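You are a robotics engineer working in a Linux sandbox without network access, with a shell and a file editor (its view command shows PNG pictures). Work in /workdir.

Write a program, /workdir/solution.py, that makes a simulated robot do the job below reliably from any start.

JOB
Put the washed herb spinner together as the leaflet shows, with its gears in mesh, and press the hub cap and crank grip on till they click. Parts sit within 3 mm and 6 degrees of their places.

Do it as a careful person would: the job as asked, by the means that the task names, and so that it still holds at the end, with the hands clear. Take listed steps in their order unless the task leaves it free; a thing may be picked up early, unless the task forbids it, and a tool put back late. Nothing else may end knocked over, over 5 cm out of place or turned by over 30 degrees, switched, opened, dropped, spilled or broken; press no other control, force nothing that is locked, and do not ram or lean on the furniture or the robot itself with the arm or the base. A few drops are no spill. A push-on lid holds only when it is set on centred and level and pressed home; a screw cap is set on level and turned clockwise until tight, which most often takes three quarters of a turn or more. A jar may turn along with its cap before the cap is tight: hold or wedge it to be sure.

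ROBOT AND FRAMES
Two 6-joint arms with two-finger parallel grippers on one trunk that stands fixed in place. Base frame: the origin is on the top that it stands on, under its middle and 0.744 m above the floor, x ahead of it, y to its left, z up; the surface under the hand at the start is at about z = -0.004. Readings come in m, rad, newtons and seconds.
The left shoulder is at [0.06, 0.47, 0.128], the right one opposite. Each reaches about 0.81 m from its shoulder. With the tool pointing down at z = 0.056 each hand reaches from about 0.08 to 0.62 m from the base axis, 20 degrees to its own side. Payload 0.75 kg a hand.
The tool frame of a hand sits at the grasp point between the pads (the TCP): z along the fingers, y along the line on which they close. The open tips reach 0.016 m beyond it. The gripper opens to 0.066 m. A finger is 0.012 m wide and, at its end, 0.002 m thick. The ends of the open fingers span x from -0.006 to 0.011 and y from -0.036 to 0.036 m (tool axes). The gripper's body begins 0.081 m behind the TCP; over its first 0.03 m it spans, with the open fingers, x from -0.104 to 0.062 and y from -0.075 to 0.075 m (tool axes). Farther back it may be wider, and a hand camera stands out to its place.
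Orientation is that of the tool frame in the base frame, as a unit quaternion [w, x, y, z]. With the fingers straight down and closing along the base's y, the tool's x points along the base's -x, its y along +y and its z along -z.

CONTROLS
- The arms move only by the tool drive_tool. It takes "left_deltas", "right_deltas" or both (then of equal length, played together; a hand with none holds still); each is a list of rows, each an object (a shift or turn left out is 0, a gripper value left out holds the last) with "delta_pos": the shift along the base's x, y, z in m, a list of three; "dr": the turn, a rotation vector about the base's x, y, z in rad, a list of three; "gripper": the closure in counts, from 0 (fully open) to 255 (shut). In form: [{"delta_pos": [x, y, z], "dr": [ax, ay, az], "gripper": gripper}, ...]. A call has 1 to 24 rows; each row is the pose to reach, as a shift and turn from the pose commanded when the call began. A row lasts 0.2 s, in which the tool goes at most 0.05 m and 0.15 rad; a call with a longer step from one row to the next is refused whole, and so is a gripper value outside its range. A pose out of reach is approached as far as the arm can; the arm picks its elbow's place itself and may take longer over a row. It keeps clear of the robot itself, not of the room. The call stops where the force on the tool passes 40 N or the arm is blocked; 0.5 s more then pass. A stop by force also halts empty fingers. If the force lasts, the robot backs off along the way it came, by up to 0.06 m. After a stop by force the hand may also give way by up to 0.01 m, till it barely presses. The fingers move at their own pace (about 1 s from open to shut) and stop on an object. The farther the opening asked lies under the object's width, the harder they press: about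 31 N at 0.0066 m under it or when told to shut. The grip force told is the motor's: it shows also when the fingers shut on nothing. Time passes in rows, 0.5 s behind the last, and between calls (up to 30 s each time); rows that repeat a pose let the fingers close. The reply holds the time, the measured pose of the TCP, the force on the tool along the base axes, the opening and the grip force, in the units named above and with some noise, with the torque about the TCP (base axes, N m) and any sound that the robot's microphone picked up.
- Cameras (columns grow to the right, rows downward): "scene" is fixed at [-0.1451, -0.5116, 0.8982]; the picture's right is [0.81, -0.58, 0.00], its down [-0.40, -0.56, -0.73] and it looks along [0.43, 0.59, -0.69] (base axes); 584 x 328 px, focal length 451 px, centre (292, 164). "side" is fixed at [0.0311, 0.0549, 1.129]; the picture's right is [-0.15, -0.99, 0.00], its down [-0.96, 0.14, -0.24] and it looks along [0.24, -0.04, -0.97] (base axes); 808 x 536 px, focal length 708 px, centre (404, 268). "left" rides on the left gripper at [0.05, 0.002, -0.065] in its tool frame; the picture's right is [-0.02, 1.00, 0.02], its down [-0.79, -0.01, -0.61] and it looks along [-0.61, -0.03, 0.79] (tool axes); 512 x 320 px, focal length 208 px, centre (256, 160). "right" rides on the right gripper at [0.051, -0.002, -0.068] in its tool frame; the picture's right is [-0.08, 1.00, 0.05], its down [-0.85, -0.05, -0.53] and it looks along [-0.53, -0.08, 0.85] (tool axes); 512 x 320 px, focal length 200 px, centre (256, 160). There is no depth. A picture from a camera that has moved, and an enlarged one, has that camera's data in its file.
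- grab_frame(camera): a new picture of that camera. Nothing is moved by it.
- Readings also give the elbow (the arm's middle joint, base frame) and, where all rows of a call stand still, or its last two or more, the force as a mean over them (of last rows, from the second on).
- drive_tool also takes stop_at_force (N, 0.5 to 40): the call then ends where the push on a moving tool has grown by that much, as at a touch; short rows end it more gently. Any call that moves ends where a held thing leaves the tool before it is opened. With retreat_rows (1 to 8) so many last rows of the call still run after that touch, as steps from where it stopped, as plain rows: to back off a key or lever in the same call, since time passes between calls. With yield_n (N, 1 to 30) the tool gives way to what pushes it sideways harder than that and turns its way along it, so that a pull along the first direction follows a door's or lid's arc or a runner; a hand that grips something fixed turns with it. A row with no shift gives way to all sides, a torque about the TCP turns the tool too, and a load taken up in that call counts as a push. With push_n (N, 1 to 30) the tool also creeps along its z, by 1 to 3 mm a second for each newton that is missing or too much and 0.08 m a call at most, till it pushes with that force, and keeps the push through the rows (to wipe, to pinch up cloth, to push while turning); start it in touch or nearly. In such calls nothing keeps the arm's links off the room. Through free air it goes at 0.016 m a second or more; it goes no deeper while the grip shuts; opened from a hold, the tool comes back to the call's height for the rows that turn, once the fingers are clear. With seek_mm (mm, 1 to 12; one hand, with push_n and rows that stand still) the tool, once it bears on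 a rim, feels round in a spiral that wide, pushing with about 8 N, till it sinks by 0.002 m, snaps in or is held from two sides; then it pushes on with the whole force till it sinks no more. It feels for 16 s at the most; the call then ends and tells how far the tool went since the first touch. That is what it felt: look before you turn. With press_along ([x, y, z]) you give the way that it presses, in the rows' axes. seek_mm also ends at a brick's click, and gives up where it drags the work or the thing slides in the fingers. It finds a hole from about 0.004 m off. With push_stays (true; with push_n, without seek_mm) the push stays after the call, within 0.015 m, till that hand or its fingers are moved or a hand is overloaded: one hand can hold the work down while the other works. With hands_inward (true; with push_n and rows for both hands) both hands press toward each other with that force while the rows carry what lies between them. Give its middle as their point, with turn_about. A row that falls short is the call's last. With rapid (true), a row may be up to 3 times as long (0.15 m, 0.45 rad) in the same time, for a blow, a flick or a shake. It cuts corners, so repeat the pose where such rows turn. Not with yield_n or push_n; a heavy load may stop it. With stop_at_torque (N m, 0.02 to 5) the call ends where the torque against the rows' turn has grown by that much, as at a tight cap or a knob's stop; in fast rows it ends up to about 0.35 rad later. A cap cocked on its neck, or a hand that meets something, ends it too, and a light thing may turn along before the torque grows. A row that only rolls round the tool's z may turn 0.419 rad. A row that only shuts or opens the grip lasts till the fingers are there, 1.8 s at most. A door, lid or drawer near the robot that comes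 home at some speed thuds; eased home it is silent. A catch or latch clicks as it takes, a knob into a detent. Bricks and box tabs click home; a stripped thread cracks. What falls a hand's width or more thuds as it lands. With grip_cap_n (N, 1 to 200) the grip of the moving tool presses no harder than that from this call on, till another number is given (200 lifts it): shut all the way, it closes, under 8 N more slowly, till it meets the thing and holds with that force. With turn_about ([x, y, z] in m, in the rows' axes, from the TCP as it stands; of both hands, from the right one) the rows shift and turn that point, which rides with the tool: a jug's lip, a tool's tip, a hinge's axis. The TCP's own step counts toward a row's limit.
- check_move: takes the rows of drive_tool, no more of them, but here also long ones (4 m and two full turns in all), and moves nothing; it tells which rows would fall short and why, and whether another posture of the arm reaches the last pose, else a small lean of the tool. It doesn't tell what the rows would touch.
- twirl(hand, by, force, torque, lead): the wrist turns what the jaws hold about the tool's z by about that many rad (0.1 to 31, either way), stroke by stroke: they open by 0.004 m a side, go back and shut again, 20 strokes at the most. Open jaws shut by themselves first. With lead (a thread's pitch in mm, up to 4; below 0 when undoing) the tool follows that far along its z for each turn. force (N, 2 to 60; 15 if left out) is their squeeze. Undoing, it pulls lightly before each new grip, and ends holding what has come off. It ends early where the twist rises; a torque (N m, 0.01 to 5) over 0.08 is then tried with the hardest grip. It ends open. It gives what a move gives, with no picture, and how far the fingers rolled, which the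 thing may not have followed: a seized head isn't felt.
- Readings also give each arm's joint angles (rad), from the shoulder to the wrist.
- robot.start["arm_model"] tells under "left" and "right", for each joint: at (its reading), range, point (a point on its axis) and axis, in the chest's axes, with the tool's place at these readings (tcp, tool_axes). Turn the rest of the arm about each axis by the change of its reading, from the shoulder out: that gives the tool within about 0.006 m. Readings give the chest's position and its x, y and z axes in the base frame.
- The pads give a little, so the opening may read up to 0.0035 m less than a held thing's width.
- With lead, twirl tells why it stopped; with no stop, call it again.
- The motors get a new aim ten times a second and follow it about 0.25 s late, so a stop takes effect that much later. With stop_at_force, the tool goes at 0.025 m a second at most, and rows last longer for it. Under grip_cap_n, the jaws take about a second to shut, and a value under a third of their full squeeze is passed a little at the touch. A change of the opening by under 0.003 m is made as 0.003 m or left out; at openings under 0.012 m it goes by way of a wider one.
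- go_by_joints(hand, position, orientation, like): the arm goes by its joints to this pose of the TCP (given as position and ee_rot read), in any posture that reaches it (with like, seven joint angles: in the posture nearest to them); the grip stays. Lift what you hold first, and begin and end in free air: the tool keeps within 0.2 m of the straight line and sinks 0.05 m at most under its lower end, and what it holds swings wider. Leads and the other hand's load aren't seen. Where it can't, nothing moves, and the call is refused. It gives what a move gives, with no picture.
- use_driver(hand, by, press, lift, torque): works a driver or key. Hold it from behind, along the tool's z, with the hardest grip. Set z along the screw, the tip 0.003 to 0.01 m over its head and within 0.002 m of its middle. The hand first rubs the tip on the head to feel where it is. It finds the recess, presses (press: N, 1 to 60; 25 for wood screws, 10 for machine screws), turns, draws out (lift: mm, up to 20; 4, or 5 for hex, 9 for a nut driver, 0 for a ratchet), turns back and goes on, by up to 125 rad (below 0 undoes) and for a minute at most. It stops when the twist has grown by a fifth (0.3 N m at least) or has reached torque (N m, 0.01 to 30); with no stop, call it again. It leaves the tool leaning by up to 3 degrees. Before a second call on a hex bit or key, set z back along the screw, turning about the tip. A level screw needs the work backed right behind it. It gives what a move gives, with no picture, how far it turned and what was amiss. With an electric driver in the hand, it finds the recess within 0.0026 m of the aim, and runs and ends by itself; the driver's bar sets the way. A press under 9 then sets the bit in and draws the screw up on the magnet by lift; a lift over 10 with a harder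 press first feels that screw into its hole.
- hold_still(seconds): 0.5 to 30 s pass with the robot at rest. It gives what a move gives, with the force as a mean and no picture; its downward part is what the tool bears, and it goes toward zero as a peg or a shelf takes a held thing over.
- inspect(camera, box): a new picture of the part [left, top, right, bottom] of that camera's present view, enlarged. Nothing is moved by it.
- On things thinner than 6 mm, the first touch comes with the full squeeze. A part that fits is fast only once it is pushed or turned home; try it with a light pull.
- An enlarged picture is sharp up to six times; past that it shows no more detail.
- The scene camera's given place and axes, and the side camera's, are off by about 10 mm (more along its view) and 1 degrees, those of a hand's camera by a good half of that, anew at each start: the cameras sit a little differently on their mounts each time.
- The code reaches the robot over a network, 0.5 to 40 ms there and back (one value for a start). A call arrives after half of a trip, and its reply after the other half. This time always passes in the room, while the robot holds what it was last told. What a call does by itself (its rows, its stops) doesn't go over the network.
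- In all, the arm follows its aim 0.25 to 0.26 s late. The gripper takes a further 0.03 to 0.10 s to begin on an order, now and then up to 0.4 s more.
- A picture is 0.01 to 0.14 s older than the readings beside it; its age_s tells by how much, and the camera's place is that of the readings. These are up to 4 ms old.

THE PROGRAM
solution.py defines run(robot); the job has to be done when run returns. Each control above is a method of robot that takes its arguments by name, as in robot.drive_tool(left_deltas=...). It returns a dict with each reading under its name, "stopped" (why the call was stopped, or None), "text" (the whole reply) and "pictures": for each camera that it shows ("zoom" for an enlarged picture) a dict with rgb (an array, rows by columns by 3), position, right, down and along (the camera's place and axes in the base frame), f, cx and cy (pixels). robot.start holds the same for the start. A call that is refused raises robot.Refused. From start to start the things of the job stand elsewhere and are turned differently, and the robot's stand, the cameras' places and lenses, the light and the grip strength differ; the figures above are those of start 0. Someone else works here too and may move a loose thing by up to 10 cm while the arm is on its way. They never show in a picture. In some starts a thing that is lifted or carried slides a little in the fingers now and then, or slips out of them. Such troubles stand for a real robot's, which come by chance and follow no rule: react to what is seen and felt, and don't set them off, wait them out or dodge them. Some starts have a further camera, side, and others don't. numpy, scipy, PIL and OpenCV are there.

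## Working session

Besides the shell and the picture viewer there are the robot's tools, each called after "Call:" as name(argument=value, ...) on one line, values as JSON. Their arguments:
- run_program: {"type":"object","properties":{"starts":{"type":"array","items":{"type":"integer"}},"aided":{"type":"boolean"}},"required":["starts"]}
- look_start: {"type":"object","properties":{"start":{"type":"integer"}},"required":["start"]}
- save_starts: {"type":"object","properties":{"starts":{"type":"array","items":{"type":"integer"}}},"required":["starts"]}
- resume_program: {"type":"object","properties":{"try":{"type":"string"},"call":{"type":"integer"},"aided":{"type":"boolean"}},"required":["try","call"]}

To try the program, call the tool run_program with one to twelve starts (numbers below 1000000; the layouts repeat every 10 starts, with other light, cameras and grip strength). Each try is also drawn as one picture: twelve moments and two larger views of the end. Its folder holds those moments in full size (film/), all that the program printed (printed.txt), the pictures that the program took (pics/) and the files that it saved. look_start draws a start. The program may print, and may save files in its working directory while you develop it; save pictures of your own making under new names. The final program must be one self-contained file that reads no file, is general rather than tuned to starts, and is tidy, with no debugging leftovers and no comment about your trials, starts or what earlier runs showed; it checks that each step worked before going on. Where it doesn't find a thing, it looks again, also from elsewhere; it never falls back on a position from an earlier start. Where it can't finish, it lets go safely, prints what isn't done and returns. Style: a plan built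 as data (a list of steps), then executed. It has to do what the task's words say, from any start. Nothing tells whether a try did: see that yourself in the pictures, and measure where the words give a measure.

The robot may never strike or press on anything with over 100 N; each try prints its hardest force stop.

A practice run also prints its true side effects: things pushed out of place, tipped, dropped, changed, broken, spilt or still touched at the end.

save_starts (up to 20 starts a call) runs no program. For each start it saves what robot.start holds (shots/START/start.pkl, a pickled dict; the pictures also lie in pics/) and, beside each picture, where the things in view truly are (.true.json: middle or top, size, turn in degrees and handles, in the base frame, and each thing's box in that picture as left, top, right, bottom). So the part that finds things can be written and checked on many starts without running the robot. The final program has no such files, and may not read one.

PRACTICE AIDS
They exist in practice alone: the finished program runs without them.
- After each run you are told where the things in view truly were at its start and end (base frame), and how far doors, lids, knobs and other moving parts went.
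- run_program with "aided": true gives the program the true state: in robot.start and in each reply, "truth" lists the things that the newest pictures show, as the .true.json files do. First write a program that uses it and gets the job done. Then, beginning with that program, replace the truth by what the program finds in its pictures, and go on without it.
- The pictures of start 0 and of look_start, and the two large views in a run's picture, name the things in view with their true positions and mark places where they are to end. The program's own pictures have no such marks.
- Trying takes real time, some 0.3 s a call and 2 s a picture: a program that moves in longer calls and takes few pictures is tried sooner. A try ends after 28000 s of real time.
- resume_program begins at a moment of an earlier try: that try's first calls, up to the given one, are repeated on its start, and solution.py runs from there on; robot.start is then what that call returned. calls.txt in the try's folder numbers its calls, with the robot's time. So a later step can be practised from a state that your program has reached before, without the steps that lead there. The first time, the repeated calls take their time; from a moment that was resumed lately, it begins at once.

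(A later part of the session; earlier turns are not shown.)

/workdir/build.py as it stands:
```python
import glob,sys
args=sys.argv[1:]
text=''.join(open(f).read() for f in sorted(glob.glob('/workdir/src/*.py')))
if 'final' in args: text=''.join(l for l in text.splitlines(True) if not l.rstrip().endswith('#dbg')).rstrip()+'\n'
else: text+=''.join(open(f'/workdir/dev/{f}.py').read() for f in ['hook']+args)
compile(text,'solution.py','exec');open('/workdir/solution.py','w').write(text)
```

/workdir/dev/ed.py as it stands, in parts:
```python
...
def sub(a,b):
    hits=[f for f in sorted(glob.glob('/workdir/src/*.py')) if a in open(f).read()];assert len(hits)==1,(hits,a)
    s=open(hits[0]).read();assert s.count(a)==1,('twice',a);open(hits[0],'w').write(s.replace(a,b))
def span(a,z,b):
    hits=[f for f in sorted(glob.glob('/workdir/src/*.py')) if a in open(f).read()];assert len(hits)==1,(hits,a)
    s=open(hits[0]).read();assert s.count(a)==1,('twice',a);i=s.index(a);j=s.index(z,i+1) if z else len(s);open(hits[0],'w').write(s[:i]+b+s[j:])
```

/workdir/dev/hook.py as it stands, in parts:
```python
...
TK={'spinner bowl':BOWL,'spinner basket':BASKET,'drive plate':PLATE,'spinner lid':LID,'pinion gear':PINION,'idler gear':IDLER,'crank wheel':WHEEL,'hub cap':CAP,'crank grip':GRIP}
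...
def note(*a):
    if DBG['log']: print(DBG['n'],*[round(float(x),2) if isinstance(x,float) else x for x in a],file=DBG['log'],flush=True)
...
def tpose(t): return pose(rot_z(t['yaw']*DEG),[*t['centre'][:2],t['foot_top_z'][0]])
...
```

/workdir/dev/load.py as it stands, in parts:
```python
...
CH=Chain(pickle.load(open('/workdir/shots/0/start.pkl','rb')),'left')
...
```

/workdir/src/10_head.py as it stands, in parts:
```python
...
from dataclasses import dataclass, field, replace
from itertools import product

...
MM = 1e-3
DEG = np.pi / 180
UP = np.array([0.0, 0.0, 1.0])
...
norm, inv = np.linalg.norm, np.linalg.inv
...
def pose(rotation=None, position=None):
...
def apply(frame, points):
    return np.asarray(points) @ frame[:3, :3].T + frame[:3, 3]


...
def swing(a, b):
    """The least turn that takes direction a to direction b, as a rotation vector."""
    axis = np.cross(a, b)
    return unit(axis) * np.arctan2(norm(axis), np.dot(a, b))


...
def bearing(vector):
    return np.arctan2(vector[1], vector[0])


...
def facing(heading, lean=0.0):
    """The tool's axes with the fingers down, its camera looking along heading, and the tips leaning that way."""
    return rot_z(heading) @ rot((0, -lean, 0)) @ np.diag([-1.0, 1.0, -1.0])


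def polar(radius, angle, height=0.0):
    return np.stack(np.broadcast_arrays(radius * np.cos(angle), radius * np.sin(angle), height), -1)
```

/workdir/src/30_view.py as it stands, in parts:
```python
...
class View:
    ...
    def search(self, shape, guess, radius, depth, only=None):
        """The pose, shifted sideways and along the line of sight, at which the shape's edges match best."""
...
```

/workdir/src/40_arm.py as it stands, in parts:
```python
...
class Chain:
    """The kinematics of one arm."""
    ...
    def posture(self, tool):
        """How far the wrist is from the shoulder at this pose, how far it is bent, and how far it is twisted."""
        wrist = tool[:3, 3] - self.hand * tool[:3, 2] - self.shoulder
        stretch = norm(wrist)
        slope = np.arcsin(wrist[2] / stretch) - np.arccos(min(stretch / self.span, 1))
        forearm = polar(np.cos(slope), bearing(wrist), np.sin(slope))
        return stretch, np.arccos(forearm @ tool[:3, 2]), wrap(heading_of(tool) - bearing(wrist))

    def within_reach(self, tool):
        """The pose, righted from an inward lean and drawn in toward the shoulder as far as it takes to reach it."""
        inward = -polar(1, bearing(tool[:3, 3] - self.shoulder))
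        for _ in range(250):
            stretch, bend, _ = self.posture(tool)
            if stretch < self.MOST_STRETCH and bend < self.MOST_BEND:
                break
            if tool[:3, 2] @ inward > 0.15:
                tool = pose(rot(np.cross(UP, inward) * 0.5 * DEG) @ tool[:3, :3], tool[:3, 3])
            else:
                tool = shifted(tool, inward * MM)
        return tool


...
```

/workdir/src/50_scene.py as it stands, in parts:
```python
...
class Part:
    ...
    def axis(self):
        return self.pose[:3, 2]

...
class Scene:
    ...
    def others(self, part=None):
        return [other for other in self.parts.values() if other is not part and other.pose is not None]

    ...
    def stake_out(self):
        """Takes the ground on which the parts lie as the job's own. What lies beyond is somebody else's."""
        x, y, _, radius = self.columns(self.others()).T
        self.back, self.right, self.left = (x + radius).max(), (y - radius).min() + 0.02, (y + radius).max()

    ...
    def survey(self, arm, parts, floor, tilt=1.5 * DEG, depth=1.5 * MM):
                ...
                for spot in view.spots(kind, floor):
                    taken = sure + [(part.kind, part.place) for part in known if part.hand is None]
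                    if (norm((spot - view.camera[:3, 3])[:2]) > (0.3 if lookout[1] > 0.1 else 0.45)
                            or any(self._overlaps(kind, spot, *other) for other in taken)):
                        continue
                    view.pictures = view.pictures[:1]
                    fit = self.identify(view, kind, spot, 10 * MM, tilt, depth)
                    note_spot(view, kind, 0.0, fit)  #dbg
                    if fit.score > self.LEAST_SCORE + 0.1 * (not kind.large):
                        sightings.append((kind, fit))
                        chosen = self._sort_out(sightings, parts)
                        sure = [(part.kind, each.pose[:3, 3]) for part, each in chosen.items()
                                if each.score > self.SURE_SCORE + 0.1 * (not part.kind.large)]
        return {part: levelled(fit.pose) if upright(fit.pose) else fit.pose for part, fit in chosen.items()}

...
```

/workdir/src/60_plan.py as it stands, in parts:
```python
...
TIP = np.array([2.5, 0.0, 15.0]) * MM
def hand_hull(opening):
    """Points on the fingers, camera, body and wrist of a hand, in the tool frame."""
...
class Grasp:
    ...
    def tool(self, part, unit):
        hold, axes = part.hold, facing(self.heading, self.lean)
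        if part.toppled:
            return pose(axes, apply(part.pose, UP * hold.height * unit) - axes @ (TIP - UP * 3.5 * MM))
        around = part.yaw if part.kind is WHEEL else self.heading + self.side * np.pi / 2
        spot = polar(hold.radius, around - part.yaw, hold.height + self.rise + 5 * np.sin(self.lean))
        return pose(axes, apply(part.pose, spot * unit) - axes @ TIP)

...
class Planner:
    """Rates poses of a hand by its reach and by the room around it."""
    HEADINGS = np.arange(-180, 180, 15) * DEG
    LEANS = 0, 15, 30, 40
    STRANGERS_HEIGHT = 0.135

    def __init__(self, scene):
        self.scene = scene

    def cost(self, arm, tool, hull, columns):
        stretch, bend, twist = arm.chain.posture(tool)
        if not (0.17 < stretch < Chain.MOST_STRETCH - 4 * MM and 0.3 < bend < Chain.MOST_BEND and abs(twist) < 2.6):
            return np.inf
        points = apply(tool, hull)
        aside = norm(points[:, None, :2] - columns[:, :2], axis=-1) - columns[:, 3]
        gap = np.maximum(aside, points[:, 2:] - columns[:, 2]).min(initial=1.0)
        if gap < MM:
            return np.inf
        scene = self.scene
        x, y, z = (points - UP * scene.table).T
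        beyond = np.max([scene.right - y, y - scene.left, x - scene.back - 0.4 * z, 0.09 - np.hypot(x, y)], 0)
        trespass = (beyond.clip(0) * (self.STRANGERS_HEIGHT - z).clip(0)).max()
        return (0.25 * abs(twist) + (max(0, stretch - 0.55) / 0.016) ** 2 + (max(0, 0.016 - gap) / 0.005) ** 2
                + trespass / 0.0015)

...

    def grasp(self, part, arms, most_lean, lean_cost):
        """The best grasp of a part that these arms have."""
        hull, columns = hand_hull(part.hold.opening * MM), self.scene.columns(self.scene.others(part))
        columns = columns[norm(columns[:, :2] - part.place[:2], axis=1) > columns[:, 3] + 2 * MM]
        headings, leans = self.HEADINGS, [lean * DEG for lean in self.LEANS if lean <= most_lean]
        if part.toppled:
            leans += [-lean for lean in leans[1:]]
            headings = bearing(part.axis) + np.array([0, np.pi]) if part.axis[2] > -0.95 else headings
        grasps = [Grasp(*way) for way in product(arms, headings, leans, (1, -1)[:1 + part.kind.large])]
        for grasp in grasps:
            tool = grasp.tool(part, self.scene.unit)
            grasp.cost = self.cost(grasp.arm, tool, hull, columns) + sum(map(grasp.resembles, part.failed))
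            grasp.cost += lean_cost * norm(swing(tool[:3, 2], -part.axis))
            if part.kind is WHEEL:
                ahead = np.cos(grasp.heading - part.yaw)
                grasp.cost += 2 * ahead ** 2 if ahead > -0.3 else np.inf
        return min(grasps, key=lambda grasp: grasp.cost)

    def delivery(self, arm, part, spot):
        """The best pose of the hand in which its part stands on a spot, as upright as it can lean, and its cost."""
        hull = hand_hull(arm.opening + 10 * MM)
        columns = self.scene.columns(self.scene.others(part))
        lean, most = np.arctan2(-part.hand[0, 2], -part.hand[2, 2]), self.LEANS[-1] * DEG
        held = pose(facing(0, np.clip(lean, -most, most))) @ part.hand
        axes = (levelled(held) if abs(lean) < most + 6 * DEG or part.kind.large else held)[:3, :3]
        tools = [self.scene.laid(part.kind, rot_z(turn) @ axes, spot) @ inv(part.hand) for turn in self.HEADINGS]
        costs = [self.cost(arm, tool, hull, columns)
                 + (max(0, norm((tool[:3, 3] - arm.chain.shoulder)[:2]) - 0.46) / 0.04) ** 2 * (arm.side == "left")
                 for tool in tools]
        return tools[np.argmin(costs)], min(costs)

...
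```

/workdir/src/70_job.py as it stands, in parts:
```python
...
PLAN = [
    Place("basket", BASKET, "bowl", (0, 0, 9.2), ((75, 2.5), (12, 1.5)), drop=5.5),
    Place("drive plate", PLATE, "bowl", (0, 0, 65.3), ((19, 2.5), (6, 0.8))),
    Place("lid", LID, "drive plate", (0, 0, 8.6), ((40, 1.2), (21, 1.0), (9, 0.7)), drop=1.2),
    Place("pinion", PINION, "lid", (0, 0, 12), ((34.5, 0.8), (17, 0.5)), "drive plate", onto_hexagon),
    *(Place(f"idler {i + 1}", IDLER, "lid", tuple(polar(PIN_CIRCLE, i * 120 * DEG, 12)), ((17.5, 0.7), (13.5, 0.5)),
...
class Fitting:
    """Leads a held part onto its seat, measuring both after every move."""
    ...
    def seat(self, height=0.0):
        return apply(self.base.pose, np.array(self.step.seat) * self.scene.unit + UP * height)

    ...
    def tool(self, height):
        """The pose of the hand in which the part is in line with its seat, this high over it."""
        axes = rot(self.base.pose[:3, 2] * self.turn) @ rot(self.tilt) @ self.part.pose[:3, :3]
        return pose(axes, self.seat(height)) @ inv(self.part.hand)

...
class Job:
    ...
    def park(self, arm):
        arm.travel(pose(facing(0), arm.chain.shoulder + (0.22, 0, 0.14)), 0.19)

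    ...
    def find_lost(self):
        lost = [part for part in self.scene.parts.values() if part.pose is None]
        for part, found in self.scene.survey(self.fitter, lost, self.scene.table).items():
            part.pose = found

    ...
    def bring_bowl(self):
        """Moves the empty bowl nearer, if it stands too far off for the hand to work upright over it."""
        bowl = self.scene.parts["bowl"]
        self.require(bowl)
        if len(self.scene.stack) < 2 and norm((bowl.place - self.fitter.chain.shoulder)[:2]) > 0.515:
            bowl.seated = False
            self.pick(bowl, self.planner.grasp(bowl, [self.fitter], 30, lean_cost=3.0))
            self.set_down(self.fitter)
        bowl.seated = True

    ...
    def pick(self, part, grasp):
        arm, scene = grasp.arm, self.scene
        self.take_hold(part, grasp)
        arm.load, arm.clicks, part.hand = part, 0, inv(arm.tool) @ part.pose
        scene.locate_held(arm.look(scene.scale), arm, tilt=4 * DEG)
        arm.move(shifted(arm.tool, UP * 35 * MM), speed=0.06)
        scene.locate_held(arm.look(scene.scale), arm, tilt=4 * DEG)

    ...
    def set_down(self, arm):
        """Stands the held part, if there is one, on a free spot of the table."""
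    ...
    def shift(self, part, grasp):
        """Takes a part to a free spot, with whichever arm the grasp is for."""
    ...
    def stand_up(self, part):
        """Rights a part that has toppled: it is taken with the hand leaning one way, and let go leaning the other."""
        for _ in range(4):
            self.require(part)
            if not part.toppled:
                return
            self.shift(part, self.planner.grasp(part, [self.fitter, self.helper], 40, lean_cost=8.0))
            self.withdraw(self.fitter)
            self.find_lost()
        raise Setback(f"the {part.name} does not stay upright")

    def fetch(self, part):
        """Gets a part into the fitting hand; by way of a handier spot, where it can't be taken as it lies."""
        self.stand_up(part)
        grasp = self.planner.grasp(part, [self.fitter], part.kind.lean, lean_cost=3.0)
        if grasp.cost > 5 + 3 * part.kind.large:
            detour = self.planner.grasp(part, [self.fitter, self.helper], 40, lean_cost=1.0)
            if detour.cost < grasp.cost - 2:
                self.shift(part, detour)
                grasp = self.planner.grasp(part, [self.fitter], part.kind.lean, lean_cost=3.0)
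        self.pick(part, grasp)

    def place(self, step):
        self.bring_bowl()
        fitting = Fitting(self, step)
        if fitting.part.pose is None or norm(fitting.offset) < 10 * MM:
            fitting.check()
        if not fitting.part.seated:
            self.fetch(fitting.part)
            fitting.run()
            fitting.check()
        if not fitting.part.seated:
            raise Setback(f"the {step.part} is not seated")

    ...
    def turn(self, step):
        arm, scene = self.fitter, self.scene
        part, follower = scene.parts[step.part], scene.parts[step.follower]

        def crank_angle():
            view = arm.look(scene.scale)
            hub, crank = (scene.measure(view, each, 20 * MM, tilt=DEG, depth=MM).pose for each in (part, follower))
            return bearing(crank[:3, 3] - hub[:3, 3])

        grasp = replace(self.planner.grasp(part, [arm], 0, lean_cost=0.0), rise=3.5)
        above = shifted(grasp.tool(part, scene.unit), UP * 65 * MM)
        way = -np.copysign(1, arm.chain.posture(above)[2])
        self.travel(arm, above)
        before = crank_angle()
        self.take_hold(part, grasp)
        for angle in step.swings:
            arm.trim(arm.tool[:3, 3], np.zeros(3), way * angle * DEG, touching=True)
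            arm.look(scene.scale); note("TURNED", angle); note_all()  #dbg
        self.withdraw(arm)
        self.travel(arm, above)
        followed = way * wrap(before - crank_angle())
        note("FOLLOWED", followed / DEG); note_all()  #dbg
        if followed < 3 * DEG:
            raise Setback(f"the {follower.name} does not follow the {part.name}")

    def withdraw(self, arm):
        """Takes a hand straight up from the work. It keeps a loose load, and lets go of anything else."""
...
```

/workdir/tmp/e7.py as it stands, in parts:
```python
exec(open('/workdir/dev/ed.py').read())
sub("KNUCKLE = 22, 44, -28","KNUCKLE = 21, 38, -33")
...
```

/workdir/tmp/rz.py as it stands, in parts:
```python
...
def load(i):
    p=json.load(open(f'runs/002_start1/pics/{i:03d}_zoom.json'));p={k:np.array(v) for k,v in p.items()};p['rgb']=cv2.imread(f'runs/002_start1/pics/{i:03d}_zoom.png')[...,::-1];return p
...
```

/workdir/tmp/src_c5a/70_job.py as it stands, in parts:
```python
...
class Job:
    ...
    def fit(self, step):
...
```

```bash
cd /workdir && cat > tmp/rm.py <<'EOF'
import re,collections
R=[270,270,280,240,210,180,165,150,135,120,105,90,75]
T=collections.OrderedDict();D=[]
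for l in open('/workdir/runs/039_start104/reach.txt'):
    a,t=l.split('#');z,b,h,le=map(float,a.split())
    m=re.search(r'\(row (\d+): (.*?); short by ([\d.]+) m and ([\d.]+)',t)
    if not m: v='  <75 '
    else:
        why='B' if 'body' in m[2] else 'S' if 'itself' in m[2] else 'L' if 'limit' in m[2] or 'range' in m[2] else '?'
        if why=='?':print(m[2]) if not T.get('x') else 0;T['x']=1
        r=R[int(m[1])-1]+float(m[3])*1e3;v='%4.0f%s '%(r,why);D.append((z,b,h,le,r,why,R[int(m[1])-1],R[int(m[1])-2]))
    T.setdefault((z,b,h),[]).append(v)
if __name__=='__main__':
  for z in (.005,.07):
    for h in (-135,-90,-45,0,45,90): print(z,'%4d'%h,' | '.join(''.join(T[z,b,h]) for b in (-75,-40,0,40)))
EOF
python tmp/rm.py; cat dev/load.py
```

```text
joint 6 at its end (1 is at the shoulder)
0.005 -135  281?  281?  281?  281?  281?  281?  |  233B  223B  197B  178B  161B  144B  |  226B  212B  195B  174B  162B  147B  |  237B  226B  195B  177B  157B  139B 
0.005  -90  176B  179B  179B  167B  166B  179B  |  171B  176B  178B  177B  180B  178B  |  181B  181B  184B  172B  185B  184B  |  179B  186B  186B  179B  179B  180B 
0.005  -45  130B  137B  150B  164B  181B  200B  |  128B  135B  152B  173B  188B  214B  |  134B  142B  156B  169B  179B  204B  |  136B  142B  160B  175B  192B  214B 
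0.005    0   97B  103B  114B  131B  187B  206B  |  100B  106B  116B  132B  200B  218B  |  101B  108B  116B  134B  191B  209B  |  101B  109B  117B  133B  200B  219B 
0.005   45  133B  139B  154B  165B  175B  199B  |  135B  139B  158B  176B  189B  214B  |  136B  143B  157B  170B  186B  206B  |  127B  134B  151B  169B  185B  212B 
0.005   90  178B  179B  167B  167B  178B  179B  |  177B  181B  179B  177B  177B  175B  |  183B  184B  186B  172B  169B  180B  |  172B  179B  178B  178B  186B  187B 
0.07 -135  281?  281?  281?  281?  281?  281?  |  185B  168B  157B  151B  147B  144B  |  178B  165B  155B  148B  145B  141B  |  183B  173B  158B  150B  146B  142B 
0.07  -90  157B  155B  149B  146B  147B  152B  |  159B  157B  158B  158B  159B  160B  |  158B  155B  151B  152B  154B  158B  |  164B  162B  161B  161B  160B  160B 
0.07  -45  134B  135B  138B  143B  148B  156B  |  143B  142B  144B  149B  153B  161B  |  139B  140B  143B  146B  150B  155B  |  147B  147B  150B  153B  159B  167B 
0.07    0  112B  113B  114B  116B  121B  140B  |  118B  119B  120B  120B  124B  139B  |  119B  118B  118B  120B  126B  139B  |  121B  122B  121B  120B  126B  138B 
0.07   45  136B  135B  139B  142B  147B  153B  |  144B  145B  147B  151B  156B  163B  |  141B  142B  145B  149B  153B  160B  |  143B  142B  144B  147B  154B  163B 
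0.07   90  156B  153B  147B  146B  149B  153B  |  160B  160B  159B  158B  159B  159B  |  162B  159B  154B  152B  150B  154B  |  160B  160B  161B  161B  162B  162B 
import glob,pickle,sys,time
for _f in sorted(glob.glob('/workdir/src/*.py')): exec(compile(open(_f).read(),_f,'exec'))
exec(open('/workdir/dev/hook.py').read())
SHAPES={n:k.shape for n,k in NK.items()}
def gam(I,g=0.65): return (255*(np.clip(I,0,255)/255.)**g).astype(np.uint8)
def mont(ims,cols,out='/workdir/tmp/a.png',k=1):
    h=max(i.shape[0] for i in ims);w=max(i.shape[1] for i in ims)
    M=np.zeros((h*-(-len(ims)//cols),w*cols,3),np.uint8)
    for j,i in enumerate(ims): M[j//cols*h:j//cols*h+i.shape[0],j%cols*w:j%cols*w+i.shape[1]]=i
    if k!=1:M=cv2.resize(M,None,fx=k,fy=k,interpolation=cv2.INTER_AREA)
    cv2.imwrite(out,M[...,::-1])
def over(v,items,i=-1):
    P=v.pictures[i];I=np.ascontiguousarray(gam(P.rgb))
    for S,T in items:
        for u,w in P.project(v.local(v.outline(S,T)[0])): 
            if abs(u)<3000 and abs(w)<3000: cv2.circle(I,(int(round(u)),int(round(w))),1,(255,0,255),-1)
    return I
import json,os
class Run:
    def __init__(s,name):
        s.d=sorted(glob.glob(f'/workdir/runs/*{name}'))[-1]
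        fs=sorted((f for f in glob.glob(s.d+'/pics/*.png') if not os.path.basename(f).startswith('000')),key=lambda f:int(os.path.basename(f).split('_')[0]))
        ns=[int(l.split()[0]) for l in open(s.d+'/calls.txt') if l[:1].isdigit() and ('grab_frame' in l or 'inspect' in l)]
        s.files=dict(zip(ns[len(ns)-len(fs):],fs));s.views=[];s.arm=[];s.truth=[]
        with open(s.d+'/views.pkl','rb') as f:
            while True:
                try:x=pickle.load(f);(s.views if 'pics' in x else s.truth if 'truth' in x else s.arm).append(x)
                except EOFError:break
    def data(s,n):
        f=s.files[n];j=json.load(open(f[:-3]+'json'));j['rgb']=cv2.imread(f)[...,::-1];return j
    def img(s,n): return gam(cv2.imread(s.files[n])[...,::-1])
    def view(s,x):
        ps=[Picture(s.data(int(str(p).split('_')[0]))) for p in x['pics']];v=View(ps[0],x['camera'],x['scale']);v.pictures=ps
        v.screens=[(SHAPES[k] if isinstance(k,str) else Fingers(2*(k or 0)*MM),b,c) for k,b,c in x['screens']];return v
    def show(s,n,kind=None,i=-1):
        x=[x for x in s.views if x['n']<=n and (kind is None or x['items'][0][0]==kind)][-1];return over(s.view(x),[(SHAPES[k],T) for k,T in x['items']],i)
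CH=Chain(pickle.load(open('/workdir/shots/0/start.pkl','rb')),'left')
def frames(r,lo,hi):
    "views of the left hand's whole frames between two calls"
    A=[a for a in r.arm if a['side']=='left'];T=lambda n:(lambda a:CH.forward(a['q']+a['off']))([a for a in A if a['n']<=n][-1])
    x=[x for x in r.views if x['n']<=hi and 'left' in r.files[x['pics'][0]]][-1];mount=inv(T(x['n']))@x['camera']
    for n,f in r.files.items():
        if lo<=n<=hi and 'left' in os.path.basename(f):
            v=View(Picture(r.data(n)),T(n)@mount,x['scale']);v.screen(Fingers(0.066),T(n),MM);v.zoom=lambda *a:None;yield n,v
def lastpose(r,kind,n): return [x for x in r.views if x['n']<=n and x['tag']=='see' and x['items'][0][0]==kind][-1]['items'][0][1]
```

```bash
cd /workdir && cat > tmp/rf.py <<'EOF'
exec(open('/workdir/dev/load.py').read())
sys.path.insert(0,'/workdir/tmp');from rm import D
D=[d for d in D if d[5]=='B'];hull=hand_hull(0.066);sh=CH.shoulder*(1,1,0);print(CH.shoulder,CH.hand)
rs=np.arange(70,290,2)*MM
P=np.array([[apply(pose(facing((b+h)*DEG,l*DEG),polar(r,b*DEG,z)-facing((b+h)*DEG,l*DEG)@TIP),hull) for r in rs] for z,b,h,l,*_ in D],np.float32)
rad=np.hypot(P[...,0],P[...,1]);Z=P[...,2];true=np.array([d[4] for d in D])
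def lim(R1,H1,R2):
    bad=((rad<R1)&(Z<H1)|(rad<R2)).any(-1);return np.array([rs[b].max() if b.any() else .07 for b in bad])*1e3
res=[]
for R1 in np.arange(.08,.13,.005):
  for H1 in np.arange(.07,.14,.01):
    for R2 in (.06,.07,.08,.085,.09):
        e=lim(R1,H1,R2)-true;res.append((np.where(e<0,-6*e,e).mean(),R1,H1,R2,e.min(),e.mean(),e.max()))
for r in sorted(res)[:5]:print(np.round(r,3))
e=lim(*sorted(res)[0][1:4])
for z in (.005,.07):
  for h in(-135,-90,-45,0): print(z,h,[(int(t),int(x)) for d,t,x in zip(D,true,e) if d[0]==z and d[1]==0 and d[2]==h])
for l in (0,-15,-30,-40):
  for r in (.1,.11,.12,.135,.15):
    ax=facing(0,l*DEG);print(l,r,[np.round(CH.posture(pose(ax,sh+polar(r,0,z)-ax@TIP))[:2],2) for z in (.005,.07,.2)],end=';')
  print()
print(CH.limits)
EOF
python tmp/rf.py 2>&1 | sed 's/array//g'
```

```text
joint 6 at its end (1 is at the shoulder)
[0.06 0.47 0.13] 0.19972886621617816
[16.73  0.12  0.08  0.06 -6.   14.6  86.  ]
[18.12  0.12  0.09  0.06 -4.   17.54 86.  ]
[18.79  0.12  0.08  0.07 -6.   16.66 86.  ]
[18.98  0.12  0.09  0.06 -9.   13.25 80.  ]
[19.01  0.12  0.08  0.06  0.   19.01 90.  ]
0.005 -135 [(226, 270), (212, 268), (195, 256), (174, 190), (162, 172), (147, 154)]
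0.005 -90 [(181, 192), (181, 194), (184, 196), (172, 194), (185, 194), (184, 194)]
0.005 -45 [(134, 144), (142, 144), (156, 162), (169, 180), (179, 200), (204, 242)]
0.005 0 [(101, 118), (108, 118), (116, 138), (134, 188), (191, 208), (209, 220)]
0.07 -135 [(178, 264), (165, 190), (155, 190), (148, 184), (145, 168), (141, 144)]
0.07 -90 [(158, 160), (155, 158), (151, 156), (152, 156), (154, 156), (158, 160)]
0.07 -45 [(139, 144), (140, 144), (143, 146), (146, 154), (150, 174), (155, 186)]
0.07 0 [(119, 118), (118, 118), (118, 120), (120, 128), (126, 152), (139, 200)]
0 0.1 [([0.14, 0.96]), ([0.19, 1.31]), ([0.3 , 1.75])];0 0.11 [([0.15, 0.93]), ([0.19, 1.27]), ([0.31, 1.73])];0 0.12 [([0.15, 0.9 ]), ([0.2 , 1.24]), ([0.31, 1.71])];0 0.135 [([0.17, 0.86]), ([0.21, 1.2 ]), ([0.32, 1.68])];0 0.15 [([0.18, 0.84]), ([0.22, 1.17]), ([0.32, 1.65])];
-15 0.1 [([0.18, 1.05]), ([0.22, 1.38]), ([0.32, 1.87])];-15 0.11 [([0.19, 1.04]), ([0.22, 1.37]), ([0.33, 1.86])];-15 0.12 [([0.2 , 1.03]), ([0.23, 1.35]), ([0.33, 1.84])];-15 0.135 [([0.21, 1.03]), ([0.24, 1.33]), ([0.34, 1.82])];-15 0.15 [([0.22, 1.02]), ([0.26, 1.32]), ([0.35, 1.8 ])];
-30 0.1 [([0.22, 1.18]), ([0.24, 1.48]), ([0.33, 1.99])];-30 0.11 [([0.23, 1.18]), ([0.25, 1.48]), ([0.34, 1.98])];-30 0.12 [([0.24, 1.19]), ([0.26, 1.48]), ([0.34, 1.97])];-30 0.135 [([0.25, 1.2 ]), ([0.28, 1.47]), ([0.35, 1.96])];-30 0.15 [([0.27, 1.21]), ([0.29, 1.47]), ([0.37, 1.95])];
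-40 0.1 [([0.24, 1.28]), ([0.26, 1.56]), ([0.34, 2.06])];-40 0.11 [([0.25, 1.29]), ([0.27, 1.56]), ([0.34, 2.05])];-40 0.12 [([0.26, 1.3 ]), ([0.28, 1.56]), ([0.35, 2.05])];-40 0.135 [([0.28, 1.32]), ([0.29, 1.57]), ([0.36, 2.04])];-40 0.15 [([0.29, 1.34]), ([0.31, 1.58]), ([0.37, 2.04])];
[[-3.05  3.05]
 [-1.82  1.22]
 [ 0.4   3.11]
 [-3.05  3.05]
 [-1.83  2.2 ]
 [-3.05  3.05]]
```

```bash
cd /workdir && sed -i 's/hand_hull(0.066)/hand_hull(0.032)/; s/np.arange(.08,.13,.005)/np.arange(.105,.135,.005)/; s/np.arange(.07,.14,.01)/np.arange(.04,.09,.005)/; s/(.06,.07,.08,.085,.09)/(.05,.06,.065,.07,.075)/; /^for l in (0,-15/,$d' tmp/rf.py && sed -i 's/print(np.round(r,3))/print(np.round(r,3)*[1,1e3,1e3,1e3,1,1,1])/' tmp/rf.py && python tmp/rf.py 2>&1 | sed 's/array//g'; cat tmp/p.py | head -40
```

```text
joint 6 at its end (1 is at the shoulder)
[0.06 0.47 0.13] 0.19972886621617816
[ 20.49 135.    80.    50.    -8.    18.1  102.  ]
[ 20.95 130.    80.    50.   -12.    13.78  96.  ]
[ 21.46 130.    85.    50.   -11.    15.6   96.  ]
[ 21.56 135.    85.    50.    -7.    20.27 102.  ]
[ 21.99 135.    80.    60.    -8.    19.63 102.  ]
0.005 -135 [(226, 286), (212, 284), (195, 272), (174, 196), (162, 180), (147, 164)]
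0.005 -90 [(181, 192), (181, 192), (184, 192), (172, 192), (185, 192), (184, 194)]
0.005 -45 [(134, 148), (142, 156), (156, 170), (169, 196), (179, 204), (204, 256)]
0.005 0 [(101, 136), (108, 138), (116, 154), (134, 204), (191, 222), (209, 236)]
0.07 -135 [(178, 280), (165, 176), (155, 176), (148, 172), (145, 158), (141, 148)]
0.07 -90 [(158, 160), (155, 158), (151, 154), (152, 154), (154, 154), (158, 158)]
0.07 -45 [(139, 148), (140, 148), (143, 152), (146, 152), (150, 164), (155, 174)]
0.07 0 [(119, 136), (118, 138), (118, 138), (120, 140), (126, 142), (139, 190)]
exec(open('dev/load.py').read())
L=pickle.load(open('tmp/layouts.pkl','rb'))
class Rb: start=pickle.load(open('shots/0/start.pkl','rb'))
t0=time.time()
for s in range(10):
    j=Job(Rb,PLAN);sc=j.scene;T=[t for t in L[s] if t['name'] in TK];sc.table=T[0]['foot_top_z'][0];sc.scale=[t for t in T if TK[t['name']] is BOWL][0]['size'][0]/0.1485
    for t in T: next(p for p in sc.parts.values() if p.kind is TK[t['name']] and p.pose is None).pose=tpose(t)
    P=j.planner=Planner(sc);out=[]
    f=lambda g:f"{g.arm.side[0]}{g.heading/DEG:.0f}/{g.lean/DEG:.0f}:{g.cost:.1f}"
    for st in PLAN:
        p=sc.parts[st.part];g=P.grasp(p,[j.fitter],p.kind.lean,3.0);o=KN[p.kind][:3]+' '+f(g)
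        if g.cost>5+3*p.kind.large:
            h=P.grasp(p,[j.fitter,j.helper],40,1.0);p.hand=inv(h.tool(p,sc.unit))@p.pose;h.arm.opening=0.02;t=P.free_spot(h.arm,p,j.fitter);p.pose=t@p.hand
            g=P.grasp(p,[j.fitter],p.kind.lean,3.0);o+=f'>>{f(h)}@{p.place[:2]}{f(g)}'
        p.hand=inv(g.tool(p,sc.unit))@p.pose;F=Fitting(j,st);j.fitter.opening=0.02;t,c=P.delivery(j.fitter,p,F.seat((st.gates[0][0]+24)*MM));o+=f' d{c:.1f}'*bool(c>0.8);p.pose=pose((t@p.hand)[:3,:3],F.seat());out.append(o)
    print(s,' | '.join(out))
print(time.time()-t0)
```

```bash
cd /workdir && cat runs/03[2578]_*/log.txt | awk '$2=="spot" && $5>0.4 && $6<=60 {print $3,$5,$6,$8}' | sort | uniq -c | head -20
cat > tmp/e.py <<'EOF'
exec(open('/workdir/dev/ed.py').read())
sub('''    def within_reach(self, tool):''','''    def reaches(self, tool):
        """Whether the arm can take this pose. The gripper comes nearest to the arm's foot untwisted, its tips inward."""
        stretch, bend, twist = self.posture(tool)
        body = (apply(tool, -UP * 65 * MM) - self.shoulder)[:2]
        tucked = abs(twist) < 0.2 and tool[:2, 2] @ body < 0.01
        return (0.17 < stretch < self.MOST_STRETCH - 4 * MM and 0.3 < bend < self.MOST_BEND and abs(twist) < 2.6
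                and norm(body) > (0.16 if tucked else 0.195))

    def within_reach(self, tool):''')
sub('''        stretch, bend, twist = arm.chain.posture(tool)
        if not (0.17 < stretch < Chain.MOST_STRETCH - 4 * MM and 0.3 < bend < Chain.MOST_BEND and abs(twist) < 2.6):
            return np.inf
''','''        if not arm.chain.reaches(tool):
            return np.inf
        stretch, _, twist = arm.chain.posture(tool)
''')
sub('self.rise + 5 * np.sin(self.lean))','self.rise + 5 * abs(np.sin(self.lean)))')
sub('''    LEANS = 0, 15, 30, 40
''','''    LEANS = 0, 15, -15, 30, -30, 40, -40
''')
sub('''    def grasp(self, part, arms, most_lean, lean_cost):
        """The best grasp of a part that these arms have."""''','''    def grasp(self, part, arms, lean_cost, most_lean=None):
        """The best grasp of a part that these arms have. With most_lean, the tips may only lean away from the camera."""''')
sub('''        headings, leans = self.HEADINGS, [lean * DEG for lean in self.LEANS if lean <= most_lean]
        if part.toppled:
            leans += [-lean for lean in leans[1:]]
            headings = bearing(part.axis) + np.array([0, np.pi]) if part.axis[2] > -0.95 else headings
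''','''        leans = [lean * DEG for lean in self.LEANS if most_lean is None or 0 <= lean <= most_lean]
        headings = self.HEADINGS
        if part.toppled and part.axis[2] > -0.95:
            headings = bearing(part.axis) + np.array([0, np.pi])
''')
sub('''norm(swing(tool[:3, 2], -part.axis))
''','''norm(swing(tool[:3, 2], -part.axis)) + 4 * (grasp.lean < 0 and not part.toppled)
''')
sub('self.LEANS[-1] * DEG','max(self.LEANS) * DEG')
sub('grasp(bowl, [self.fitter], 30, lean_cost=3.0)','grasp(bowl, [self.fitter], lean_cost=3.0, most_lean=30)')
sub('[self.fitter, self.helper], 40, lean_cost=8.0)','[self.fitter, self.helper], lean_cost=8.0)')
span('''        grasp = self.planner.grasp(part, [self.fitter], part.kind.lean, lean_cost=3.0)
        if grasp.cost''','''    def place(self, step):''','''        direct = partial(self.planner.grasp, part, [self.fitter], lean_cost=3.0, most_lean=part.kind.lean)
        grasp = direct()
        if grasp.cost > 5 + 3 * part.kind.large:
            detour = self.planner.grasp(part, [self.fitter, self.helper], lean_cost=1.0)
            if detour.cost < grasp.cost - 2:
                self.shift(part, detour)
                grasp = direct()
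        self.pick(part, grasp)

''')
sub('grasp(part, [arm], 0, lean_cost=0.0)','grasp(part, [arm], lean_cost=0.0, most_lean=0)')
sub('from itertools','from functools import partial\nfrom itertools')
sub('''if fit.score > self.LEAST_SCORE + 0.1 * (not kind.large):''','''if fit.score > self.LEAST_SCORE + 0.1 * (not kind.large) and fit.count > 45:''')
EOF
cat dev/ed.py; cp -r src tmp/src_038; python tmp/e.py && python build.py && grep -n -A16 'def fetch' src/70_job.py | tail -6
cat > tmp/p2.py <<'EOF'
exec(open('dev/load.py').read())
L=pickle.load(open('tmp/layouts.pkl','rb'))
class Rb: start=pickle.load(open('shots/0/start.pkl','rb'))
f=lambda g:f"{g.arm.side[0]}{g.heading/DEG:.0f}/{g.lean/DEG:.0f}:{g.cost:.0f}"
def setup(s):
    j=Job(Rb,PLAN);sc=j.scene;T=[t for t in L[s] if t['name'] in TK];sc.table=T[0]['foot_top_z'][0]
    for t in T: next(p for p in sc.parts.values() if p.kind is TK[t['name']] and p.pose is None).pose=tpose(t)
    sc.stake_out();return j,sc,j.planner
def plan(j,P,p):
    g=P.grasp(p,[j.fitter],3.0,p.kind.lean)
    if g.cost>5+3*p.kind.large:
        h=P.grasp(p,[j.fitter,j.helper],1.0)
        if h.cost<g.cost-2: return '>'+f(h)
    return f(g)
if __name__=='__main__':
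  for s in range(10):
    j,sc,P=setup(s);out=[]
    for st in PLAN:
        if isinstance(st,Place): p=sc.parts[st.part];out.append(plan(j,P,p));p.pose=pose(None,Fitting(j,st).seat())
    print(s,*out)
  j,sc,P=setup(4)
  for n in('basket','drive plate','lid'):sc.parts[n].pose=sc.parts['bowl'].pose
  p=sc.parts['pinion']
  for y in(.3,.37,.44,.5,.56):
    o=[]
    for x in(.13,.16,.18,.2,.22,.24):p.pose=pose(None,(x,y,sc.table));o.append(plan(j,P,p))
    print(y,*o)
EOF
python tmp/p2.py
```

```text
import glob
def sub(a,b):
    hits=[f for f in sorted(glob.glob('/workdir/src/*.py')) if a in open(f).read()];assert len(hits)==1,(hits,a)
    s=open(hits[0]).read();assert s.count(a)==1,('twice',a);open(hits[0],'w').write(s.replace(a,b))
def span(a,z,b):
    hits=[f for f in sorted(glob.glob('/workdir/src/*.py')) if a in open(f).read()];assert len(hits)==1,(hits,a)
    s=open(hits[0]).read();assert s.count(a)==1,('twice',a);i=s.index(a);j=s.index(z,i+1) if z else len(s);open(hits[0],'w').write(s[:i]+b+s[j:])
434-
435-    def place(self, step):
436-        self.bring_bowl()
437-        fitting = Fitting(self, step)
438-        if fitting.part.pose is None or norm(fitting.offset) < 10 * MM:
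439-            fitting.check()
0 l-45/0:0 l-15/0:0 l-45/30:2 l0/0:2 >l-60/30:2 >l0/15:1 l30/0:3 l-30/15:1 l-75/0:0 l-60/0:0
1 l-15/0:0 l-30/0:0 l-90/15:1 l-60/0:0 l15/0:4 >r-90/15:2 >r-90/15:1 l-30/0:0 l-75/0:0 l90/0:2
2 l0/0:0 l-15/0:0 l-45/30:2 l-45/0:0 l0/0:2 l0/0:3 l-60/0:0 l-120/30:2 >r-90/15:2 >l-75/30:1
3 l-15/0:0 l-15/0:0 l15/0:0 >r-90/15:2 l-75/0:0 >l0/15:1 l0/0:2 l15/0:1 l0/0:2 l-60/0:0
4 l-45/0:0 l-15/0:0 l-60/40:2 l0/0:2 l-90/0:0 l-60/0:0 >r-90/15:2 l-15/30:2 l-60/0:0 >r90/0:0
5 l-30/0:0 l-30/0:0 l-60/30:6 l0/0:2 >r-60/15:1 l-105/0:0 l-60/0:0 l-30/15:2 l-45/0:0 >l-90/30:2
6 l0/0:0 l-15/0:0 l-45/30:2 >r-90/15:1 >l-90/40:2 l30/0:4 l-60/0:0 l15/0:0 >l-45/15:0 l90/0:2
7 l-45/0:0 l-15/0:0 l-60/15:1 l0/0:2 l0/0:2 >r-90/15:2 l-60/0:0 l-15/0:0 l0/0:0 l-45/0:0
8 l-15/0:0 l-15/0:0 l-75/30:2 l0/0:2 l-60/0:0 l0/0:3 l0/0:2 l-15/30:2 >l-75/30:1 >r-90/15:2
9 l0/0:0 l-15/0:0 l-75/15:1 l-60/0:0 >r-90/15:1 l-60/0:0 l0/0:2 l-105/15:2 l-60/0:0 >r-90/15:2
0.3 l-75/0:0 l-60/0:0 l-60/0:0 l-45/0:0 l-45/0:0 l-45/0:0
0.37 >l-60/-30:5 >l-45/-15:4 >l-45/-15:4 l-30/0:0 l-30/0:0 l-30/0:0
0.44 l-180/0:inf l-180/0:inf >l-15/-30:5 >l-15/-15:4 l0/0:0 l0/0:0
0.5 l-180/0:inf l-180/0:inf >l0/-30:8 >l0/-15:7 l0/0:2 l0/0:2
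0.56 >l30/-40:19 >l30/-30:16 >l30/-15:11 l30/0:5 l30/0:5 l90/0:5
```

```bash
cd /workdir && cat > dev/near.py <<'EOF'

_place=Job.place;SPOTS={'pinion':(.196,.447),'idler 1':(.15,.37),'idler 2':(.185,.50),'hub cap':(.18,.44),'crank grip':(.19,.41)}
def place(self,step):
    spot=SPOTS.pop(step.part,None)
    if spot:
        part=self.scene.parts[step.part];P=self.planner;arm=self.fitter;spot=np.r_[spot,self.scene.table]
        P.LEANS=(-30,);g=P.grasp(part,[arm],1.0);del P.LEANS
        if g.cost<9 and min(norm(o.place-spot) for o in self.scene.others(part))>.06:
            note('NEAR',part.name);self.pick(part,g);t,c=P.delivery(arm,part,spot)
            if np.isfinite(c): P.free_spot=lambda *a:t
            try: self.set_down(arm)
            finally: P.__dict__.pop('free_spot',None)
            self.withdraw(arm);self.park(arm);part.pose=None;self.find_lost()
    _place(self,step)
Job.place=place
EOF
python build.py near
```

```text
(no output)
```

Call:
run_program(starts=[104,107,109,110], aided=true)

```text
start 104: the program ran to its end; ended at 815 s after 1043 calls; force stops 0; side effects: none; picture: runs/040_start104/film.png
truly, at the start (base frame, m): spinner bowl middle [0.408, 0.157, 0.033], turned -84.0 degrees; spinner basket middle [0.246, 0.369, 0.023], turned -121.0 degrees; drive plate middle [0.455, 0.406, 0.02], turned -80.0 degrees; spinner lid middle [0.468, -0.068, 0.007], turned -103.0 degrees; pinion gear middle [0.237, 0.5, 0.003], turned -98.0 degrees; idler gear middle [0.262, 0.233, 0.003], turned -93.0 degrees; idler gear middle [0.225, 0.157, 0.003], turned -84.0 degrees; idler gear middle [0.327, -0.175, 0.003], turned -127.0 degrees; crank wheel middle [0.282, -0.045, 0.015], turned -83.0 degrees; hub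 cap middle [0.256, 0.041, 0.001], turned 112.0 degrees; crank grip middle [0.358, -0.103, 0.007], turned 102.0 degrees; sediment cartridge middle [0.485, -0.409, 0.04], turned -105.0 degrees; filter housing middle [0.343, -0.33, 0.051], turned 102.0 degrees; filter base middle [0.405, -0.563, 0.016], turned -113.0 degrees; resin cartridge middle [0.284, -0.381, 0.04], turned -107.0 degrees; seal ring middle [0.237, -0.504, 0.009], turned -108.0 degrees
truly, at the end (base frame, m): spinner bowl middle [0.41, 0.154, 0.033], turned -84.0 degrees; spinner basket middle [0.409, 0.154, 0.032], turned -134.0 degrees; drive plate middle [0.41, 0.154, 0.081], turned -111.0 degrees; spinner lid middle [0.41, 0.153, 0.077], turned -84.0 degrees; pinion gear middle [0.41, 0.154, 0.084], turned -60.0 degrees; idler gear middle [0.387, 0.163, 0.084], turned -5.0 degrees; idler gear middle [0.413, 0.128, 0.084], turned -49.0 degrees; idler gear middle [0.431, 0.169, 0.084], turned 67.0 degrees; crank wheel middle [0.41, 0.153, 0.096], turned -140.0 degrees; hub cap middle [0.18, 0.442, 0.0], turned -157.0 degrees; crank grip middle [0.358, -0.103, 0.007], turned 102.0 degrees; resin cartridge middle [0.284, -0.381, 0.04], turned -107.0 degrees; purple lolly stick middle [0.278, 0.612, 0.042], turned -91.0 degrees; carbon cartridge middle [0.217, -0.375, 0.04], turned -78.0 degrees; filter housing middle [0.343, -0.33, 0.051], turned 102.0 degrees; orange lolly stick middle [0.353, 0.611, 0.042], turned -91.0 degrees
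Not done: place hub cap, press hub cap, place crank grip, press crank grip, turn hub cap - the left arm stopped (out of reach)

start 107: the program ran to its end; ended at 491 s after 581 calls; force stops 1, the hardest at 47 N; side effects: none; picture: runs/040_start107/film.png
truly, at the start (base frame, m): spinner bowl middle [0.382, 0.192, 0.036], turned -80.0 degrees; spinner basket middle [0.239, 0.383, 0.026], turned -87.0 degrees; drive plate middle [0.496, 0.407, 0.022], turned -88.0 degrees; spinner lid middle [0.472, 0.044, 0.008], turned -88.0 degrees; pinion gear middle [0.248, 0.141, 0.003], turned -71.0 degrees; idler gear middle [0.294, 0.513, 0.003], turned -101.0 degrees; idler gear middle [0.342, -0.112, 0.003], turned -91.0 degrees; idler gear middle [0.184, 0.207, 0.003], turned -105.0 degrees; crank wheel middle [0.312, 0.018, 0.016], turned -105.0 degrees; hub cap middle [0.182, -0.022, 0.001], turned 118.0 degrees; crank grip middle [0.204, 0.277, 0.008], turned 57.0 degrees; filter housing middle [0.277, -0.187, 0.055], turned 108.0 degrees; filter housing middle [0.479, -0.183, 0.055], turned 82.0 degrees; filter housing middle [0.416, -0.257, 0.055], turned 113.0 degrees; carbon cartridge middle [0.265, -0.314, 0.04], turned -87.0 degrees; sediment cartridge middle [0.448, -0.334, 0.04], turned -108.0 degrees
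truly, at the end (base frame, m): spinner bowl middle [0.381, 0.192, 0.036], turned -79.0 degrees; spinner basket middle [0.382, 0.192, 0.035], turned -82.0 degrees; drive plate middle [0.381, 0.191, 0.089], turned -118.0 degrees; spinner lid middle [0.382, 0.191, 0.084], turned -70.0 degrees; pinion gear middle [0.381, 0.192, 0.091], turned 1.0 degrees; idler gear middle [0.294, 0.513, 0.003], turned -101.0 degrees; idler gear middle [0.145, 0.373, 0.01], turned 48.0 degrees; idler gear middle [0.184, 0.207, 0.003], turned -105.0 degrees; crank wheel middle [0.312, 0.018, 0.016], turned -105.0 degrees; hub cap middle [0.182, -0.022, 0.001], turned 118.0 degrees; crank grip middle [0.204, 0.277, 0.008], turned 57.0 degrees; resin cartridge middle [0.334, -0.353, 0.04], turned -115.0 degrees; seal ring middle [0.23, -0.489, 0.009], turned -83.0 degrees; seal rest middle [0.23, -0.489, 0.0], turned -83.0 degrees; seal ring middle [0.22, -0.398, 0.009], turned -83.0 degrees; carbon cartridge middle [0.265, -0.314, 0.04], turned -87.0 degrees
Not done: place idler 1, place idler 2, place idler 3, place crank wheel, place hub cap, press hub cap, place crank grip, press crank grip, turn hub cap - the left arm stopped (out of reach)

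start 109: the program ran to its end; ended at 957 s after 1199 calls; force stops 1, the hardest at 42 N; side effects: none; picture: runs/040_start109/film.png
truly, at the start (base frame, m): spinner bowl middle [0.38, 0.207, 0.034], turned -101.0 degrees; spinner basket middle [0.279, 0.39, 0.025], turned -108.0 degrees; drive plate middle [0.471, 0.399, 0.021], turned -90.0 degrees; spinner lid middle [0.458, 0.006, 0.008], turned -87.0 degrees; pinion gear middle [0.253, 0.084, 0.004], turned -62.0 degrees; idler gear middle [0.409, -0.142, 0.004], turned -124.0 degrees; idler gear middle [0.226, 0.155, 0.004], turned -93.0 degrees; idler gear middle [0.306, 0.505, 0.004], turned -68.0 degrees; crank wheel middle [0.305, -0.021, 0.016], turned -60.0 degrees; hub cap middle [0.162, 0.23, 0.002], turned 72.0 degrees; crank grip middle [0.332, -0.162, 0.009], turned 95.0 degrees; filter housing middle [0.249, -0.27, 0.061], turned 99.0 degrees; filter housing middle [0.397, -0.255, 0.061], turned 96.0 degrees; filter housing middle [0.501, -0.243, 0.061], turned 52.0 degrees; herb spinner leaflet middle [0.679, 0.214, 0.132], turned -91.0 degrees; resin cartridge middle [0.321, -0.318, 0.041], turned -72.0 degrees
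truly, at the end (base frame, m): spinner bowl middle [0.38, 0.206, 0.034], turned -101.0 degrees; spinner basket middle [0.38, 0.206, 0.033], turned -118.0 degrees; drive plate middle [0.379, 0.205, 0.083], turned -119.0 degrees; spinner lid middle [0.379, 0.206, 0.078], turned -102.0 degrees; pinion gear middle [0.379, 0.205, 0.085], turned 5.0 degrees; idler gear middle [0.403, 0.213, 0.085], turned 76.0 degrees; idler gear middle [0.36, 0.222, 0.085], turned -40.0 degrees; idler gear middle [0.374, 0.181, 0.085], turned -118.0 degrees; crank wheel middle [0.379, 0.205, 0.097], turned 13.0 degrees; hub cap middle [0.18, 0.403, 0.002], turned 102.0 degrees; crank grip middle [0.332, -0.162, 0.009], turned 95.0 degrees; carbon cartridge middle [0.296, -0.388, 0.041], turned -45.0 degrees; seal ring middle [0.199, -0.464, 0.01], turned -84.0 degrees; purple lolly stick middle [0.3, 0.651, 0.043], turned -104.0 degrees; resin cartridge middle [0.321, -0.318, 0.041], turned -72.0 degrees; orange lolly stick middle [0.372, 0.632, 0.043], turned -104.0 degrees
Not done: place hub cap, press hub cap, place crank grip, press crank grip, turn hub cap - the hub cap can't be got at

start 110: the program ran to its end; ended at 734 s after 1062 calls; force stops 0; side effects: none; picture: runs/040_start110/film.png
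truly, at the start (base frame, m): spinner bowl middle [0.38, 0.183, 0.036], turned -63.0 degrees; spinner basket middle [0.268, 0.36, 0.026], turned -121.0 degrees; drive plate middle [0.453, 0.37, 0.023], turned -97.0 degrees; spinner lid middle [0.459, -0.045, 0.009], turned -102.0 degrees; pinion gear middle [0.518, 0.448, 0.005], turned -72.0 degrees; idler gear middle [0.269, -0.138, 0.005], turned -94.0 degrees; idler gear middle [0.26, 0.169, 0.005], turned -111.0 degrees; idler gear middle [0.256, 0.121, 0.005], turned -63.0 degrees; crank wheel middle [0.322, -0.016, 0.017], turned -99.0 degrees; hub cap middle [0.225, 0.013, 0.003], turned 87.0 degrees; crank grip middle [0.173, 0.218, 0.009], turned 78.0 degrees; sediment cartridge middle [0.452, -0.395, 0.042], turned -106.0 degrees; resin cartridge middle [0.34, -0.371, 0.042], turned -116.0 degrees; filter base middle [0.369, -0.571, 0.019], turned -107.0 degrees; filter housing middle [0.486, -0.293, 0.056], turned 103.0 degrees; carbon cartridge middle [0.209, -0.366, 0.042], turned -140.0 degrees
truly, at the end (base frame, m): spinner bowl middle [0.382, 0.181, 0.036], turned -65.0 degrees; spinner basket middle [0.382, 0.181, 0.035], turned -119.0 degrees; drive plate middle [0.382, 0.182, 0.086], turned -128.0 degrees; spinner lid middle [0.381, 0.182, 0.081], turned -91.0 degrees; pinion gear middle [0.195, 0.45, 0.004], turned 14.0 degrees; idler gear middle [0.269, -0.138, 0.005], turned -94.0 degrees; idler gear middle [0.26, 0.169, 0.005], turned -111.0 degrees; idler gear middle [0.256, 0.121, 0.005], turned -63.0 degrees; crank wheel middle [0.322, -0.016, 0.017], turned -99.0 degrees; hub cap middle [0.225, 0.013, 0.003], turned 87.0 degrees; crank grip middle [0.227, 0.294, 0.01], turned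 75.0 degrees; resin cartridge middle [0.34, -0.371, 0.042], turned -116.0 degrees; purple lolly stick middle [0.29, 0.614, 0.044], turned -92.0 degrees; orange lolly stick middle [0.365, 0.612, 0.044], turned -92.0 degrees; seal ring middle [0.222, -0.545, 0.012], turned -92.0 degrees; seal rest middle [0.222, -0.545, 0.003], turned -92.0 degrees
Not done: place pinion, place idler 1, place idler 2, place idler 3, place crank wheel, place hub cap, press hub cap, place crank grip, press crank grip, turn hub cap - the pinion does not come in line with its seat
```

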